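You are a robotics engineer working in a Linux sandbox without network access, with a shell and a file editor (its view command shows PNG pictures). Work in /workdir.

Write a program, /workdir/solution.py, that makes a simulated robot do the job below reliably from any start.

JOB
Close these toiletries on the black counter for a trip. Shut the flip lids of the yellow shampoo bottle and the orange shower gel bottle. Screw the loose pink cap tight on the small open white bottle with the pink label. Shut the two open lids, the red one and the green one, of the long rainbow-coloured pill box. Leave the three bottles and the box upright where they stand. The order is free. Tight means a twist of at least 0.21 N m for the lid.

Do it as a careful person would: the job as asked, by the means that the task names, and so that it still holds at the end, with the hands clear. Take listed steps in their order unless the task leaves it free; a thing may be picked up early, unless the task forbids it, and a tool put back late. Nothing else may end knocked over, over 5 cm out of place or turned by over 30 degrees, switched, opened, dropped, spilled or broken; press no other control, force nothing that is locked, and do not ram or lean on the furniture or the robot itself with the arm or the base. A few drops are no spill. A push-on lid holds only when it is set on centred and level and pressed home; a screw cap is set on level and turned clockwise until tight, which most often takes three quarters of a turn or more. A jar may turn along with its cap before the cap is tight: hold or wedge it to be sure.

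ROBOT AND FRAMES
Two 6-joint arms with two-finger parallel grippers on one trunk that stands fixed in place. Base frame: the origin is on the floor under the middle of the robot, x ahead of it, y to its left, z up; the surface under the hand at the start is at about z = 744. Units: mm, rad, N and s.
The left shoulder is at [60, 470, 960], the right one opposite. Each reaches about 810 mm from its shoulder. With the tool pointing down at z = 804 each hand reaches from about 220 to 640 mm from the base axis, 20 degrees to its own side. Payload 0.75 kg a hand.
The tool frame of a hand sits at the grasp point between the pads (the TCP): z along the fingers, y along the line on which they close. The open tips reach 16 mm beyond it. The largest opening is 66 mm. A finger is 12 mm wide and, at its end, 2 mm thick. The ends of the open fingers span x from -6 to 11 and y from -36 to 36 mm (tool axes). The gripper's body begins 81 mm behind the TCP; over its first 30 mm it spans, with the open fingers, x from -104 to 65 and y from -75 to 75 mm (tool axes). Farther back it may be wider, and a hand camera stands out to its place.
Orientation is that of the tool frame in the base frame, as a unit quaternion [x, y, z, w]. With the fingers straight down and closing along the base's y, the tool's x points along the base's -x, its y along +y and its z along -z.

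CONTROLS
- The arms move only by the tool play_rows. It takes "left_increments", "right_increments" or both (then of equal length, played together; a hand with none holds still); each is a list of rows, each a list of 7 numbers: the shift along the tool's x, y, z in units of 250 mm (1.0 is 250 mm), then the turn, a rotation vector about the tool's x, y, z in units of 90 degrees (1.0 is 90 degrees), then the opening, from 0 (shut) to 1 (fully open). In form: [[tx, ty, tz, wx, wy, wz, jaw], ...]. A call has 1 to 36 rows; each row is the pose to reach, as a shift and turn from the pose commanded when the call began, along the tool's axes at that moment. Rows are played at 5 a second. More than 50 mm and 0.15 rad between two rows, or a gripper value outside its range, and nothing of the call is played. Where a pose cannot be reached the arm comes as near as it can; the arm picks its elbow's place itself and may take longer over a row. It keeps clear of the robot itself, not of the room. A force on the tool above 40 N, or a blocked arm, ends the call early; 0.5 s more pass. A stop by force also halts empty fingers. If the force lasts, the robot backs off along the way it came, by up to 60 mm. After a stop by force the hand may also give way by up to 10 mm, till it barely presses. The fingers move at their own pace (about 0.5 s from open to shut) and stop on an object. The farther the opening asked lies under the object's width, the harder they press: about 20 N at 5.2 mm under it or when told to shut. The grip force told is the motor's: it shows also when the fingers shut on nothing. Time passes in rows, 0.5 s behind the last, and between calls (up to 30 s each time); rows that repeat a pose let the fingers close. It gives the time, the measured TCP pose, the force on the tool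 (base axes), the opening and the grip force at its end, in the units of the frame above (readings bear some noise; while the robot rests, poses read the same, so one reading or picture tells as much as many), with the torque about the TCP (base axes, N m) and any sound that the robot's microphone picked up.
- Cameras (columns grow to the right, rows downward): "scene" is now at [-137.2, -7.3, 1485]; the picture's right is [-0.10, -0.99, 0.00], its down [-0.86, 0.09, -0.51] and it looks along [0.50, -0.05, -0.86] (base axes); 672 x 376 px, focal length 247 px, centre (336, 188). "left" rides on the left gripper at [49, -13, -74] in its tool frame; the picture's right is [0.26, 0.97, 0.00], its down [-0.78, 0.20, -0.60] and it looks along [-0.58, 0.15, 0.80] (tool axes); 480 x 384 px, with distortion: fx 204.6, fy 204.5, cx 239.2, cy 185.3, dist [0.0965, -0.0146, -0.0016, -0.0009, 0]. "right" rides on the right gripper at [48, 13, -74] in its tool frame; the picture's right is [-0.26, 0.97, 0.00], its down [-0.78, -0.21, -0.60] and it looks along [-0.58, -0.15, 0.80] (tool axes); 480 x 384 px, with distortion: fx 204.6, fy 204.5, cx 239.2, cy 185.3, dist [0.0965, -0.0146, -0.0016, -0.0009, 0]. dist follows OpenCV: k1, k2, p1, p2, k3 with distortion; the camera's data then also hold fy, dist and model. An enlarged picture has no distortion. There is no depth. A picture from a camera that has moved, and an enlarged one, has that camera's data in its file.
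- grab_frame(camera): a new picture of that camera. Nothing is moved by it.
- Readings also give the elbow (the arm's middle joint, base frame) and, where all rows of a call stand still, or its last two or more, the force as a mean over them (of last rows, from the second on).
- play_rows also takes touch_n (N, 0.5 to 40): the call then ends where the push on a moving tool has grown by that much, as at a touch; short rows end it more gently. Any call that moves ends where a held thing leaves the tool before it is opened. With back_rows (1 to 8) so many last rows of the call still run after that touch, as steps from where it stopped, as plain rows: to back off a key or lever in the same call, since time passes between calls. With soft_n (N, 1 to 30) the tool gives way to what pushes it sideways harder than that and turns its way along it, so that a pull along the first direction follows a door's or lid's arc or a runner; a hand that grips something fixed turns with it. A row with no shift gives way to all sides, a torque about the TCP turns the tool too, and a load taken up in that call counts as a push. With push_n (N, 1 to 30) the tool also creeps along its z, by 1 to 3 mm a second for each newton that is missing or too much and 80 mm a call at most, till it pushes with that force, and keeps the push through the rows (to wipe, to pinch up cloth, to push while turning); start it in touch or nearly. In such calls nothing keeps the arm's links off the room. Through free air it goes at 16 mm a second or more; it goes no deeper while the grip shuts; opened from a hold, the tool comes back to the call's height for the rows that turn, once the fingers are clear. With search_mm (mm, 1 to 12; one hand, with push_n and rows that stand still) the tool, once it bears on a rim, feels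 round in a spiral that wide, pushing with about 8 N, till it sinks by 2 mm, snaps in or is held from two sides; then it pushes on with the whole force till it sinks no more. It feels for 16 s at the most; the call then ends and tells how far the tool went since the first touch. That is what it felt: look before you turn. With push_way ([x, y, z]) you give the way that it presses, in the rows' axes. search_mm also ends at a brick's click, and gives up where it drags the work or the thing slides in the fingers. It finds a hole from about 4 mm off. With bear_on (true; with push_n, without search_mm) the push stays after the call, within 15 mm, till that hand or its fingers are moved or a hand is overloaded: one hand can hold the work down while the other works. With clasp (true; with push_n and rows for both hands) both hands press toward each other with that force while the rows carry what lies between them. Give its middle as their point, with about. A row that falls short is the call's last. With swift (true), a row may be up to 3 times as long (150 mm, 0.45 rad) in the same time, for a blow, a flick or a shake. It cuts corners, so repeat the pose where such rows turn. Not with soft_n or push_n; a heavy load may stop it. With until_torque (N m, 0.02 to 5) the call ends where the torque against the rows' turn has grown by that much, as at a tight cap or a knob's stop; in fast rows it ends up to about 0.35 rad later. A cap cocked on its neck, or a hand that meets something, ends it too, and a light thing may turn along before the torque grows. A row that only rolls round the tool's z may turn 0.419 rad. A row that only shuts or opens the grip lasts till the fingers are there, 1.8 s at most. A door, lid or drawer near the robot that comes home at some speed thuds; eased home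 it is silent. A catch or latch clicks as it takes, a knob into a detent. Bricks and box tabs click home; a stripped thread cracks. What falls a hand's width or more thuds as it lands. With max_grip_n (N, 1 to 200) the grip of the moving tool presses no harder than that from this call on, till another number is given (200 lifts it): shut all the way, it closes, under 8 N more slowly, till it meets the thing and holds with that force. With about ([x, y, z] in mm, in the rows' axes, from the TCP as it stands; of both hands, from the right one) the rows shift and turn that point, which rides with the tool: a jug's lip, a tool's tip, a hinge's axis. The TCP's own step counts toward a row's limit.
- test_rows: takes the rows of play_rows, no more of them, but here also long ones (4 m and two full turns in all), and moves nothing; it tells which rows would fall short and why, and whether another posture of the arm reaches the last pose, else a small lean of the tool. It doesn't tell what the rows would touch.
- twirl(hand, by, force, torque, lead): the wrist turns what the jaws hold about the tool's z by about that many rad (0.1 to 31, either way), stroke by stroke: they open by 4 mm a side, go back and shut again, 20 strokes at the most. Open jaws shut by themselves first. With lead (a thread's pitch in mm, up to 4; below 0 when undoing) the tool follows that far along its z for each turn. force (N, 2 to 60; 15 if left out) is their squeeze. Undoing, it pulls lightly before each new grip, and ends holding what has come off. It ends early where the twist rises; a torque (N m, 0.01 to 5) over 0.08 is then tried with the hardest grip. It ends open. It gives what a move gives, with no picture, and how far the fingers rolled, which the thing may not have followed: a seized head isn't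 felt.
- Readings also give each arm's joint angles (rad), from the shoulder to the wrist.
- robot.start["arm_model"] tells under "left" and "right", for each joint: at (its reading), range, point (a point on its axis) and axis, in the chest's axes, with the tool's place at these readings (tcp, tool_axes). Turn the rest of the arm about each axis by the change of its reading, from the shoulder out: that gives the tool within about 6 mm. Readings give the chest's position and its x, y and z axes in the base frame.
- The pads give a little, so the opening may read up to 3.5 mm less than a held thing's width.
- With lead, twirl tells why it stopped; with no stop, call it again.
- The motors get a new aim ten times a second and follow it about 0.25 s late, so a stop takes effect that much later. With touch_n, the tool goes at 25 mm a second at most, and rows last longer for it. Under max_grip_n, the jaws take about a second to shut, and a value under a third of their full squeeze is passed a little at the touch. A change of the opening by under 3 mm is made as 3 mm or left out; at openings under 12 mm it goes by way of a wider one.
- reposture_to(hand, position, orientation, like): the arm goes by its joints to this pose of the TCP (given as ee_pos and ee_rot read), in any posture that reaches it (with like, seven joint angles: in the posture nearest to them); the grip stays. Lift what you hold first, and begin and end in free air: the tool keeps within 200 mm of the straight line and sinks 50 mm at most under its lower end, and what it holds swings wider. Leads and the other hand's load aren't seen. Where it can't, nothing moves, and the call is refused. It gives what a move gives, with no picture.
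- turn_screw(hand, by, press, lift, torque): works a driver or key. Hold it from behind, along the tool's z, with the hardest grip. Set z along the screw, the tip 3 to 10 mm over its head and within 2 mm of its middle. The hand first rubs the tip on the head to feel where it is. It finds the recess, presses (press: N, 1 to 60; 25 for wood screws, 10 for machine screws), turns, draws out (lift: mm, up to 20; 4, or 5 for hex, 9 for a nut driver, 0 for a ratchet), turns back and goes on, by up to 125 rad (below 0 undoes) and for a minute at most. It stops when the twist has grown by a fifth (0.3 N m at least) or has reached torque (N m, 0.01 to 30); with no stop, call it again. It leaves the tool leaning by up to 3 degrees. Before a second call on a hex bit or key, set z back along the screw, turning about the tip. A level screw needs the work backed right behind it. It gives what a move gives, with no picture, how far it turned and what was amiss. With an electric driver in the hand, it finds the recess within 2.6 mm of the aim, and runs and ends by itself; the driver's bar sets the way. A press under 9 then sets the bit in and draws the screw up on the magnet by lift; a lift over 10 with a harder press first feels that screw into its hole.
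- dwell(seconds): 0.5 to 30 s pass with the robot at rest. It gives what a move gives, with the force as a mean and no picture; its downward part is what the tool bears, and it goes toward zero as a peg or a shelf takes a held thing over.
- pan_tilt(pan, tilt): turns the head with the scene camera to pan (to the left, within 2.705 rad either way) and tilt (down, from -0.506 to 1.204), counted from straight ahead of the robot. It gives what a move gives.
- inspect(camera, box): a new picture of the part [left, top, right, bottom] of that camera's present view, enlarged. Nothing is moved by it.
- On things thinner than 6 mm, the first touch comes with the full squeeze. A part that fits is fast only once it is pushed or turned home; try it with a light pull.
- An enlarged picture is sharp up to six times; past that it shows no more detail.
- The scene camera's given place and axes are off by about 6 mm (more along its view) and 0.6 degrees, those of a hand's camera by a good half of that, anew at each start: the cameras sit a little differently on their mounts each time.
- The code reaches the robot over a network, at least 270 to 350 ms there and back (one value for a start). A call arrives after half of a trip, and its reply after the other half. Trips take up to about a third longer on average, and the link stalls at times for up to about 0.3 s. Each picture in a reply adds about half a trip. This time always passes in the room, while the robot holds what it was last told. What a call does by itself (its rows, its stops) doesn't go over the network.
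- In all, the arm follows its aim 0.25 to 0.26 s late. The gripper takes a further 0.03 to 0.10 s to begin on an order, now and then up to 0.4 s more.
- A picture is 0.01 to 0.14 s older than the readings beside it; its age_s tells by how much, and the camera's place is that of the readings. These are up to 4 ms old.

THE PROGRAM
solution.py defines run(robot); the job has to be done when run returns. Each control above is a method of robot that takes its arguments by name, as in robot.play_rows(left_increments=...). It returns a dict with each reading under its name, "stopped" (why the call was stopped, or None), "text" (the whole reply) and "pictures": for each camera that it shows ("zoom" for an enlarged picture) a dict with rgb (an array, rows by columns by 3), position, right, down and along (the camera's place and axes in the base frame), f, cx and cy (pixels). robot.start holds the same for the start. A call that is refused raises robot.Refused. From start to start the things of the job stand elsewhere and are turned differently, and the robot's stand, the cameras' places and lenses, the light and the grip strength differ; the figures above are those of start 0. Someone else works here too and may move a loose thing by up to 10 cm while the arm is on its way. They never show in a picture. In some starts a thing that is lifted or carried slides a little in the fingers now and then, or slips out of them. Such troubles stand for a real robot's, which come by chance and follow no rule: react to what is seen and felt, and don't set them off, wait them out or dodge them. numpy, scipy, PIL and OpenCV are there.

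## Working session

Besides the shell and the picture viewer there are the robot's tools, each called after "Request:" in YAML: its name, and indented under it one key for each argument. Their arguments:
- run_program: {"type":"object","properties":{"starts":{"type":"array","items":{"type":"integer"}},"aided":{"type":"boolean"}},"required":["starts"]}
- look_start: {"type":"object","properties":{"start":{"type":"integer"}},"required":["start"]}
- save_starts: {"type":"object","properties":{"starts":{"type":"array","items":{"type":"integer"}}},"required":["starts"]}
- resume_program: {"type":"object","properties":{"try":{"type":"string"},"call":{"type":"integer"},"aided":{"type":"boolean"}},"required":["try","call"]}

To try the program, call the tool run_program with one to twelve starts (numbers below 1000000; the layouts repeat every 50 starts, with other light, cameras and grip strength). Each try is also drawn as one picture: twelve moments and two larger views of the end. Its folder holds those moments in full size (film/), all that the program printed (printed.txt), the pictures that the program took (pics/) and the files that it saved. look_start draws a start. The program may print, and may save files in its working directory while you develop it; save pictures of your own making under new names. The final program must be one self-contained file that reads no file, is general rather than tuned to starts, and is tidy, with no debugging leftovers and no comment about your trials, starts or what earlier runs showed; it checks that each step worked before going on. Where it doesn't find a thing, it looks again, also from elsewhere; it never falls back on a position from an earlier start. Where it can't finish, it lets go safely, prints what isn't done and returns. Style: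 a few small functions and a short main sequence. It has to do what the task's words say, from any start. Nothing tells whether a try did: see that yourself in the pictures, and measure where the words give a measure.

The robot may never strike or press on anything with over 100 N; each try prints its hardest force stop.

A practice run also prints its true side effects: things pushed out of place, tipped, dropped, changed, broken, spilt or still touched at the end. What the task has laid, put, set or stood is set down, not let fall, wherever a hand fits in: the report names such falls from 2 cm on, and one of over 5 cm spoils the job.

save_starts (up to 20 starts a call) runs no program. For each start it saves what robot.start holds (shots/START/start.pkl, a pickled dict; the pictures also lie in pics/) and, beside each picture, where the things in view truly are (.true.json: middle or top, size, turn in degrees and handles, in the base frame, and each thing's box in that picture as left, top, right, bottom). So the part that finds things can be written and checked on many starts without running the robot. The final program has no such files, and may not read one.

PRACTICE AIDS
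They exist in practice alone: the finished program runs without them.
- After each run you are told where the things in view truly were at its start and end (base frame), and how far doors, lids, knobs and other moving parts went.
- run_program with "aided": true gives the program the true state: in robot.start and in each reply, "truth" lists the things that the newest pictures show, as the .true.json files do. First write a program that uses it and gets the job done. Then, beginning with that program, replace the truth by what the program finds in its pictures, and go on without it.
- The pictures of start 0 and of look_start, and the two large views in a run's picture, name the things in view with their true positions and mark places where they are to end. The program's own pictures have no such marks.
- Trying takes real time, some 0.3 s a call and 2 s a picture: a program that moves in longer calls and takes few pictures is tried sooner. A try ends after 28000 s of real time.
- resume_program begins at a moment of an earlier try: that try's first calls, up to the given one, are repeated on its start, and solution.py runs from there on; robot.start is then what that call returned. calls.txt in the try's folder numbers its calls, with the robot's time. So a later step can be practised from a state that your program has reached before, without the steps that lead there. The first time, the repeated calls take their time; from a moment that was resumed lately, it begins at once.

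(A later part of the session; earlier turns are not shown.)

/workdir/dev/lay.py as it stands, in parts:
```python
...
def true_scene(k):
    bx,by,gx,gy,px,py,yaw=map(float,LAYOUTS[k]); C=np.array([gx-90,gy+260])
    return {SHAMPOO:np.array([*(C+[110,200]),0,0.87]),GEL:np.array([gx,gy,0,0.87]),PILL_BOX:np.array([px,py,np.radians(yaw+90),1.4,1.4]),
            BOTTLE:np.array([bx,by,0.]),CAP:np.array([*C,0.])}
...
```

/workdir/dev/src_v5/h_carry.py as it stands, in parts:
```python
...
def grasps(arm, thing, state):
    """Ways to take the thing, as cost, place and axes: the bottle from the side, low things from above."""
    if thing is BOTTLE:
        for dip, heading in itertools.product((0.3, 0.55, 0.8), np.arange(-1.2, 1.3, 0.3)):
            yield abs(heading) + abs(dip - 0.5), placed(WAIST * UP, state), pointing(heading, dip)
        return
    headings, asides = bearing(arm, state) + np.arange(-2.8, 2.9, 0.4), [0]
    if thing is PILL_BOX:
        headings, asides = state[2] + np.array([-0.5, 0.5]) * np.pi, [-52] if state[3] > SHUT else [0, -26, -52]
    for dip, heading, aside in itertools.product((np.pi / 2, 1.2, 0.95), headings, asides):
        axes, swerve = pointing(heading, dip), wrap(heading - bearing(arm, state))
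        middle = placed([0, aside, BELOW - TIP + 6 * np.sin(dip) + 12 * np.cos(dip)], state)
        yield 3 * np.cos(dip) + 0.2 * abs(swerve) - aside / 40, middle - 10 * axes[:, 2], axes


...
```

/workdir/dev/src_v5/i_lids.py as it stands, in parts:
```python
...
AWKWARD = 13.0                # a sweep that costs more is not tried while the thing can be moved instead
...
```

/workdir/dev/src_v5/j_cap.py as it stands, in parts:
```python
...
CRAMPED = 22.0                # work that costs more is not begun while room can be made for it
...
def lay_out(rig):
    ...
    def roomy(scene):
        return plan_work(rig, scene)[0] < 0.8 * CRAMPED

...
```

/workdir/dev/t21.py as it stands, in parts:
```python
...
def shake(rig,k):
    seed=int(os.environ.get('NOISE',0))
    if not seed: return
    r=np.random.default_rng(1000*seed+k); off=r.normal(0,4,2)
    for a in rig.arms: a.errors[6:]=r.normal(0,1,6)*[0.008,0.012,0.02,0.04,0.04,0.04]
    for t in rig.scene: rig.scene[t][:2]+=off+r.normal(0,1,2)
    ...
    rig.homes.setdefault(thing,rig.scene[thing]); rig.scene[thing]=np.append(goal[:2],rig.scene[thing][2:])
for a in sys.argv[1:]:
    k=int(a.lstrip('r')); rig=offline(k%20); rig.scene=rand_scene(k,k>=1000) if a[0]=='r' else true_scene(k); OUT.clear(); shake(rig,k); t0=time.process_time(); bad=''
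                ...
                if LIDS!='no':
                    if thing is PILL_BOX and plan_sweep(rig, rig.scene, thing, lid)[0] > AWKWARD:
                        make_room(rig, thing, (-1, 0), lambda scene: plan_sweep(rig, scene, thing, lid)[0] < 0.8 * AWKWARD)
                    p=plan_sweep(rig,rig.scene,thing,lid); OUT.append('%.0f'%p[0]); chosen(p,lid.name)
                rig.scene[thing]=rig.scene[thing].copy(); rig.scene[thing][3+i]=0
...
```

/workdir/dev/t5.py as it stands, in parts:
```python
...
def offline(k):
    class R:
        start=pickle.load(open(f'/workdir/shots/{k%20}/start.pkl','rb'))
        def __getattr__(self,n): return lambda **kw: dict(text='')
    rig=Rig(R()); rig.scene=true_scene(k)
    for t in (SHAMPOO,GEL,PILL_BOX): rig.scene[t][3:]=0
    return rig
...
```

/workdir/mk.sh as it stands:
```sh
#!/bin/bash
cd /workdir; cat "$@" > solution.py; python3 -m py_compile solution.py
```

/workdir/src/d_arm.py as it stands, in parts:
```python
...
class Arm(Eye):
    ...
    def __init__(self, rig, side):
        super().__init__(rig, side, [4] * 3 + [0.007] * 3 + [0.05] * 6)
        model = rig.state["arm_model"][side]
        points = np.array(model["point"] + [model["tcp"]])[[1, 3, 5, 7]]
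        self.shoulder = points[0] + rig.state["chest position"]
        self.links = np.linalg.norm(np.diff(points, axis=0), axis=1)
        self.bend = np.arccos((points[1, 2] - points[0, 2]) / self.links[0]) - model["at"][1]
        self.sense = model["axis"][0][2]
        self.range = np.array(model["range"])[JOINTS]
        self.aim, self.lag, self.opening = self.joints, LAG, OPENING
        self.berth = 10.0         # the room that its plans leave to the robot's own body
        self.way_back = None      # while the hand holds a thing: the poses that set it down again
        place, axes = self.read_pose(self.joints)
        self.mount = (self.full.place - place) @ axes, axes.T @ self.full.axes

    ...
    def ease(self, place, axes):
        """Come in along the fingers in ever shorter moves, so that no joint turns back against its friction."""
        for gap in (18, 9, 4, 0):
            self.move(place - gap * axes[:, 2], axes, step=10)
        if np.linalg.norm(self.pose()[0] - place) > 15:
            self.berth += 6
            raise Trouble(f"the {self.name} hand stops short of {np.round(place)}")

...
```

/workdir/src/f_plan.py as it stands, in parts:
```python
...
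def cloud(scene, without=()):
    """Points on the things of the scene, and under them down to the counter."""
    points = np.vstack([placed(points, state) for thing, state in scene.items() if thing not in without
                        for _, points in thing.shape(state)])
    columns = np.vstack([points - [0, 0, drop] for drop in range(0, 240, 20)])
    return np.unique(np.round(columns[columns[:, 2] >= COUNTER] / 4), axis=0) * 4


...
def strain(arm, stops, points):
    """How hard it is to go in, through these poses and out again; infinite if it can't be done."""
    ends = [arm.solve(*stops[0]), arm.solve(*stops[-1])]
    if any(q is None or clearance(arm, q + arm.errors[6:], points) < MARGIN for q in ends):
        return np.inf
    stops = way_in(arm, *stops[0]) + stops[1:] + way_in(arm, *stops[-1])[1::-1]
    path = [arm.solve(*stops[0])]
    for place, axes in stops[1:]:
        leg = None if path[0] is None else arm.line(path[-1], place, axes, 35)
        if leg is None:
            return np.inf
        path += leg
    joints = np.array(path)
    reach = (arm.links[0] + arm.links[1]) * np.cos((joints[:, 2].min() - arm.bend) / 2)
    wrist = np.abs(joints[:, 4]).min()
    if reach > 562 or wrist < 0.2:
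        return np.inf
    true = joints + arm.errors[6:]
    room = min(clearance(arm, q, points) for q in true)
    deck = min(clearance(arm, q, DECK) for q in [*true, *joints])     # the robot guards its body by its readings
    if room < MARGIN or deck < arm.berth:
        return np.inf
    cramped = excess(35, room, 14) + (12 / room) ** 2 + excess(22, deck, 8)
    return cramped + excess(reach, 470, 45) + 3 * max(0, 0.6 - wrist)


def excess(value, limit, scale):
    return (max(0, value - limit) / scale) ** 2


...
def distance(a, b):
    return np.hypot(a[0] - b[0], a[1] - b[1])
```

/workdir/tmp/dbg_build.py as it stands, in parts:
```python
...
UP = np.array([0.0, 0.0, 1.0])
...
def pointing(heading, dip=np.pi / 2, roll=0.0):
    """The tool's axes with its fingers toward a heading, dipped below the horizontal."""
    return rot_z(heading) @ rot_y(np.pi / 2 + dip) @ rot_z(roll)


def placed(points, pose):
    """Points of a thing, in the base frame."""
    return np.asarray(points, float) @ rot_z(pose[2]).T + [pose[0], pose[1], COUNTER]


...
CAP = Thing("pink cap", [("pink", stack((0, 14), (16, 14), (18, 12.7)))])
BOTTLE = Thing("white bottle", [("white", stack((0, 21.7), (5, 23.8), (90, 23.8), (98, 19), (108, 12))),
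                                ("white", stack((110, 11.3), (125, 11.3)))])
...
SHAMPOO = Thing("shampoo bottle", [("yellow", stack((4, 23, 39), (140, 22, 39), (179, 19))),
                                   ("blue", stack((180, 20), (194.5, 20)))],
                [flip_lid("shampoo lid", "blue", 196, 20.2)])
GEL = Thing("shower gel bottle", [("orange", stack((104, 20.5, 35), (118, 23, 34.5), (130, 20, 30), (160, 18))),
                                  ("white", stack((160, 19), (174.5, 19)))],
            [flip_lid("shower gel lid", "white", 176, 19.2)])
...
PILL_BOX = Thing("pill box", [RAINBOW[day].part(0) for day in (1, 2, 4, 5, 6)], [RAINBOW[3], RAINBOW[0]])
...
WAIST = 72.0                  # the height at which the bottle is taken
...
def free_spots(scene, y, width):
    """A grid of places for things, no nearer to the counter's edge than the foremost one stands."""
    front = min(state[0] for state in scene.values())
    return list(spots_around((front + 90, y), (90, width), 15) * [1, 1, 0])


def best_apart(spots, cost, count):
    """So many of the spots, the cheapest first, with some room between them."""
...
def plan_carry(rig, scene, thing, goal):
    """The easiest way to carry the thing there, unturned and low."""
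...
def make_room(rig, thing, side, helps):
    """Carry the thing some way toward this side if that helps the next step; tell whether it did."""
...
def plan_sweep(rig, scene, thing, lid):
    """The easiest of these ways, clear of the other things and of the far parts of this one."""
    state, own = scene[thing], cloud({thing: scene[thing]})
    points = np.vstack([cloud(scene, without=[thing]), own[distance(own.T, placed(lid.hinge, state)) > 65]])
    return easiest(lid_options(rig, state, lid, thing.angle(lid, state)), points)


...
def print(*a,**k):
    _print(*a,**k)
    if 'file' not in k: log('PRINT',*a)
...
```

```bash
cd /workdir && python3 - <<'E'
def sub(p,a,b):
    s=open(p).read(); assert s.count(a)==1,(p,a); open(p,'w').write(s.replace(a,b))
sub('src/d_arm.py',"self.berth = 10.0         # the room that","self.berth = 3.0          # the least room that")
sub('src/d_arm.py',"self.berth += 6","self.berth += 7")
sub('src/f_plan.py',"excess(22, deck, 8)\n","excess(22, deck, 8) + excess(12, deck, 3)\n")
E
cat > dev/t23.py <<'E'
__name__='x'; src=open('/workdir/dev/t21.py').read(); exec(src[:src.index('for a in sys.argv')])
k=int(sys.argv[1]); rig=offline(k%20); scene=rig.scene=true_scene(k); shake(rig,k)
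for t in (SHAMPOO,GEL): scene[t][3:]=0
scene[PILL_BOX][3]=0; thing=PILL_BOX; lid=thing.lids[1]; state=scene[thing]
print({t.name:v[:3] for t,v in scene.items()}, 'now',plan_sweep(rig,scene,thing,lid)[0])
for t in (GEL,BOTTLE,CAP): print('without',t.name,plan_sweep(rig,{a:b for a,b in scene.items() if a is not t},thing,lid)[0])
others=cKDTree(cloud(scene,without=[thing]))
goals=[np.append(s[:2],state[2:]) for s in free_spots(scene,state[1],120)]
goals=[g for g in goals if (g-state)[:2]@(-1,0)>45 and others.query(cloud({thing:g}))[0].min()>25]
for g in best_apart(goals,lambda g:distance(g,state),10):
    m={**scene,thing:g}; print(g[:2],np.array([plan_carry(rig,scene,thing,g)[0],plan_carry(rig,m,thing,state)[0],plan_sweep(rig,m,thing,lid)[0]]))
E
(NOISE=1 LIDS=no OMP_NUM_THREADS=1 python3 dev/t21.py 8 41 > tmp/o1.txt 2>&1 &); NOISE=1 OMP_NUM_THREADS=1 python3 dev/t23.py 31; for i in $(seq 40); do pgrep -f dev/t21.py >/dev/null || break; sleep 8; done; cat tmp/o1.txt
```

```text
{'shampoo bottle': array([497.9, 291.4,   0. ]), 'shower gel bottle': array([ 477.5, -167.9,    0. ]), 'pill box': array([458.9,  -0.4,  -1.6]), 'white bottle': array([441. , 106.1,   0. ]), 'pink cap': array([388.2,  92.5,   0. ])} now inf
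without shower gel bottle 10.931819272841937
without white bottle 12.726233865919685
without pink cap inf
[403.2  -0.4] [ 4.3  4.3 10.9]
[403.2 -30.4] [ 4.3  4.3 11.8]
[403.2  29.6] [ 5.5  5.6 11.8]
[403.2 -60.4] [ 4.3  4.3 13.6]
8 BAD there is no way to work on the white bottle 99s
41 cap>[283 295] c7.7 bottle>[298 175] c1.1 hold 5.1 capping 1.2 bottle>[343 205] c1.1  59s
```

```bash
cd /workdir && python3 - <<'E'
def sub(p,a,b):
    s=open(p).read(); assert s.count(a)==1,(p,a); open(p,'w').write(s.replace(a,b))
sub('src/i_lids.py','''    if thing is PILL_BOX and plan_sweep(rig, rig.scene, thing, lid)[0] > AWKWARD:
        make_room(rig, thing, (-1, 0), lambda scene: plan_sweep(rig, scene, thing, lid)[0] < 0.8 * AWKWARD)
''','''    cost = plan_sweep(rig, rig.scene, thing, lid)[0]
    if thing is PILL_BOX and cost > AWKWARD:
        make_room(rig, thing, (-1, 0), lambda scene: plan_sweep(rig, scene, thing, lid)[0] < 0.75 * cost)
''')
sub('src/j_cap.py',"[0] < 0.8 * CRAMPED","[0] < 0.6 * plan[0]")
sub('dev/t21.py','''                    if thing is PILL_BOX and plan_sweep(rig, rig.scene, thing, lid)[0] > AWKWARD:
''','''                    cost=plan_sweep(rig, rig.scene, thing, lid)[0]
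                    if thing is PILL_BOX and cost > AWKWARD:
''')
sub('dev/t21.py',"0.8 * AWKWARD","0.75 * cost")
E
cat > dev/t24.py <<'E'
__name__='x'; src=open('/workdir/dev/t21.py').read(); exec(src[:src.index('for a in sys.argv')])
k=int(sys.argv[1]); rig=offline(k%20); scene=rig.scene=true_scene(k); shake(rig,k)
for t in (SHAMPOO,GEL,PILL_BOX): scene[t][3:]=0
print({t.name:v[:3] for t,v in scene.items()})
scene[CAP][:2]=[277,250]; st=scene[BOTTLE]; pts=cloud(scene,without=[BOTTLE]); way=np.array([*(np.array([290,130])-st[:2]),0]); lift=15*UP
H=np.arange(-1.8,1.9,0.3); print('      ',H)
for arm in rig.arms:
  for dip in (0.3,0.55,0.8,1.0):
    print(arm.name[0],dip,np.array([strain(arm,[(placed(WAIST*UP,st)+s,pointing(h,dip)) for s in (0,lift,way+lift,way)],pts) for h in H]))
E
for n in 0 1 2; do NOISE=$n OMP_NUM_THREADS=1 python3 dev/t24.py 8; done; grep -hE "PLAN carry the white|short" runs/*_start8/log.txt runs/*_start58/log.txt 2>/dev/null | tail -4 | cut -c1-200
```

```text
{'shampoo bottle': array([400., 290.,   0.]), 'shower gel bottle': array([ 380., -170.,    0.]), 'pill box': array([ 296. , -156. ,    2.9]), 'white bottle': array([262.,  23.,   0.]), 'pink cap': array([290.,  90.,   0.])}
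       [-1.8 -1.5 -1.2 -0.9 -0.6 -0.3  0.   0.3  0.6  0.9  1.2  1.5  1.8]
l 0.3 [inf inf inf inf inf inf inf inf inf inf inf inf inf]
l 0.55 [inf 1.3 inf inf inf inf inf inf inf inf inf inf inf]
l 0.8 [2.6 1.1 inf inf inf inf inf inf inf inf inf inf inf]
l 1.0 [0.3 0.9 inf inf 3.6 4.3 2.1 3.7 4.5 inf inf inf inf]
r 0.3 [inf inf inf inf inf inf inf inf inf inf inf 4.1 inf]
r 0.55 [inf inf inf inf inf inf inf inf inf inf inf 1.3 4.6]
r 0.8 [inf inf inf inf inf inf inf inf inf 4.2 inf 1.8 2.2]
r 1.0 [inf inf inf inf inf inf inf inf 6.4 3.4 3.2 3.3 3.9]
{'shampoo bottle': array([399.3, 285.9,   0. ]), 'shower gel bottle': array([ 378.7, -172.8,    0. ]), 'pill box': array([ 294.6, -161.3,    2.9]), 'white bottle': array([259.7,  20.3,   0. ]), 'pink cap': array([288.3,  84.4,   0. ])}
       [-1.8 -1.5 -1.2 -0.9 -0.6 -0.3  0.   0.3  0.6  0.9  1.2  1.5  1.8]
l 0.3 [inf inf inf inf inf inf inf inf inf inf inf inf inf]
l 0.55 [inf 2.9 inf inf inf inf inf inf inf inf inf inf inf]
l 0.8 [2.6 1.4 inf inf inf inf inf inf inf inf inf inf inf]
l 1.0 [0.2 0.9 inf inf 5.  7.3 3.3 6.2 4.6 inf inf inf inf]
r 0.3 [inf inf inf inf inf inf inf inf inf inf inf 9.4 inf]
r 0.55 [inf inf inf inf inf inf inf inf inf inf inf 3.9 3.7]
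r 0.8 [inf inf inf inf inf inf inf inf inf inf inf 1.5 1.9]
r 1.0 [inf inf inf inf inf inf inf inf inf 8.8 3.6 2.9 3.6]
{'shampoo bottle': array([398.7, 287.6,   0. ]), 'shower gel bottle': array([ 379.8, -174.3,    0. ]), 'pill box': array([ 295.2, -160.6,    2.9]), 'white bottle': array([260. ,  19.9,   0. ]), 'pink cap': array([289.1,  86.1,   0. ])}
       [-1.8 -1.5 -1.2 -0.9 -0.6 -0.3  0.   0.3  0.6  0.9  1.2  1.5  1.8]
l 0.3 [inf inf inf inf inf inf inf inf inf inf inf inf inf]
l 0.55 [inf 2.1 inf inf inf inf inf inf inf inf inf inf inf]
l 0.8 [2.8 1.6 inf inf inf inf inf inf inf inf inf inf inf]
l 1.0 [0.5 1.1 inf inf 4.9 7.6 3.3 7.2 4.7 inf inf inf inf]
r 0.3 [ inf  inf  inf  inf  inf  inf  inf  inf  inf  inf  inf 12.4  inf]
r 0.55 [inf inf inf inf inf inf inf inf inf inf inf 2.9 3.8]
r 0.8 [inf inf inf inf inf inf inf inf inf inf inf 1.9 2.3]
r 1.0 [ inf  inf  inf  inf  inf  inf  inf  inf 16.2  4.4  3.3  3.3  4. ]
   PLAN carry the white bottle right z [0.43, 0.55, -0.72] x [-0.45, -0.56, -0.7] cost 7.4 q [1.3, 0.8, 1.4, -0.9, 0.4, 1.2]
   PLAN carry the white bottle right z [0.43, 0.55, -0.72] x [-0.45, -0.56, -0.7] cost 6.9 q [1.3, 0.5, 1.9, 1.5, -0.3, -1.2]
   PLAN carry the white bottle right z [0.43, 0.55, -0.72] x [-0.45, -0.56, -0.7] cost 6.9 q [1.3, 0.8, 1.4, -0.9, 0.4, 1.1]
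   PLAN carry the white bottle right z [0.43, 0.55, -0.72] x [-0.45, -0.56, -0.7] cost 6.5 q [1.3, 0.6, 1.7, -1.3, 0.3, 1.6]
```

```bash
cd /workdir && sed -i 's/np.arange(-1.2, 1.3, 0.3)/np.arange(-1.5, 1.6, 0.3)/' src/h_carry.py && cp dev/final_v5.py solution.py && cat > tmp/all.sh <<'E'
cd /workdir; export OMP_NUM_THREADS=1
(NOISE=1 python3 dev/t21.py 8 31; NOISE=2 python3 dev/t21.py $(seq 0 23)) > tmp/o1.txt 2>&1 &
NOISE=2 python3 dev/t21.py $(seq 24 49) > tmp/o2.txt 2>&1
wait
E
bash tmp/all.sh
```

```text
Still running in the background as job /tmp/bash_jobs.1000/a6513115a6fe (pid 13108).
```

```bash
cd /workdir; for i in $(seq 56); do pgrep -f tmp/all.sh >/dev/null || break; sleep 10; done; cat tmp/o1.txt tmp/o2.txt | wc -l; cat tmp/o1.txt tmp/o2.txt | sed -E 's/ bottle>\[[^]]*\] c[0-9.]+  / /; s/capping/cp/' | grep -E "BAD|box>|^(8|31|41|35|47|30|27) |[ c](1[0-9]|[2-9][0-9])(\.[0-9])? [a-z]"
```

```text
52
8 2 3 7 3 cap>[275 250] c4.6 bottle>[260 130] c2.6 hold 0.3 cp 0.7 65s
31 5 5 9 box>[403   0] c4.3 11 box>[459   0] c4.3 cap>[388 280] c4.8 bottle>[388 145] c0.1 hold 2.6 cp 3.8 32s
8 2 3 8 3 cap>[275 280] c3.3 bottle>[275 130] c2.5 hold 0.3 cp 0.9 66s
22 2 4 5 12 cap>[301 295] c2.9 bottle>[301 130] c0.4 hold 0.3 cp 2.5 49s
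27 3 5 8 5 cap>[343 280] c1.0 bottle>[358 160] c0.4 hold 9.7 cp 1.6 41s
29 4 6 8 box>[404 -37] c4.4 12 box>[458 -52] c4.4 cap>[389 265] c2.1 bottle>[389 130] c0.8 hold 1.9 cp 2.4 40s
30 2 4 4 4 cap>[270 220] c8.6 bottle>[360 130] c0.2 hold 1.9 cp 1.4 42s
31 5 6 8 box>[403  -2] c4.7 11 box>[460  -2] c4.8 cap>[388 280] c4.1 bottle>[388 145] c0.1 hold 2.9 cp 3.0 31s
32 4 4 5 10 cap>[339 295] c2.2 bottle>[369 175] c0.1 hold 3.4 cp 2.8 49s
35 5 6 5 4 bottle>[463 157] c0.1 cap>[388 280] c7.2 bottle>[388 145] c0.1 hold 3.0 cp 2.6 61s
41 2 5 5 5 cap>[445 220] c9.8 bottle>[265 190] c2.9 hold 3.9 cp 0.7 70s
42 4 4 8 box>[344 -67] c2.0 10 box>[391 -82] c2.0 cap>[344 265] c4.8 bottle>[344 130] c0.2 hold 0.8 cp 1.8 53s
47 2 4 4 5 cap>[295 160] c5.5 bottle>[430 115] c0.2 hold 4.9 cp 3.4 34s
```

```bash
cd /workdir && ./mk.sh src/*.py && rm -rf dev/src_v6 && cp -r src dev/src_v6 && cp solution.py dev/final_v6.py && md5sum solution.py && awk 'length>120{print "long line "FNR}' solution.py; diff dev/final_v5.py solution.py | grep '^>' ; echo "start numbers above 49 tried so far:"; ls runs | sed 's/.*start//' | sort -nu | awk '$1>49' | tr '\n' ' '
```

```text
3a24d9f22992f195423639bc2aef73d6  solution.py
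>         self.berth = 3.0          # the least room that its plans leave to the robot's own body
>         if np.linalg.norm(self.pose()[0] - place) > 15:
>             self.berth += 7
>             raise Trouble(f"the {self.name} hand stops short of {np.round(place)}")
>     """How near the hand and the forearm come to the points, with the joints at these angles."""
>     place, axes = arm.read_pose(q)
>     if any(q is None or clearance(arm, q + arm.errors[6:], points) < MARGIN for q in ends):
>     true = joints + arm.errors[6:]
>     room = min(clearance(arm, q, points) for q in true)
>     deck = min(clearance(arm, q, DECK) for q in [*true, *joints])     # the robot guards its body by its readings
>     if room < MARGIN or deck < arm.berth:
>     cramped = excess(35, room, 14) + (12 / room) ** 2 + excess(22, deck, 8) + excess(12, deck, 3)
>         for dip, heading in itertools.product((0.3, 0.55, 0.8), np.arange(-1.5, 1.6, 0.3)):
>     cost = plan_sweep(rig, rig.scene, thing, lid)[0]
>     if thing is PILL_BOX and cost > AWKWARD:
>         make_room(rig, thing, (-1, 0), lambda scene: plan_sweep(rig, scene, thing, lid)[0] < 0.75 * cost)
>         return plan_work(rig, scene)[0] < 0.6 * plan[0]
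start numbers above 49 tried so far:
50 53 55 58 59 62 63 64 65 66 67 68 69 77 79 85 
```

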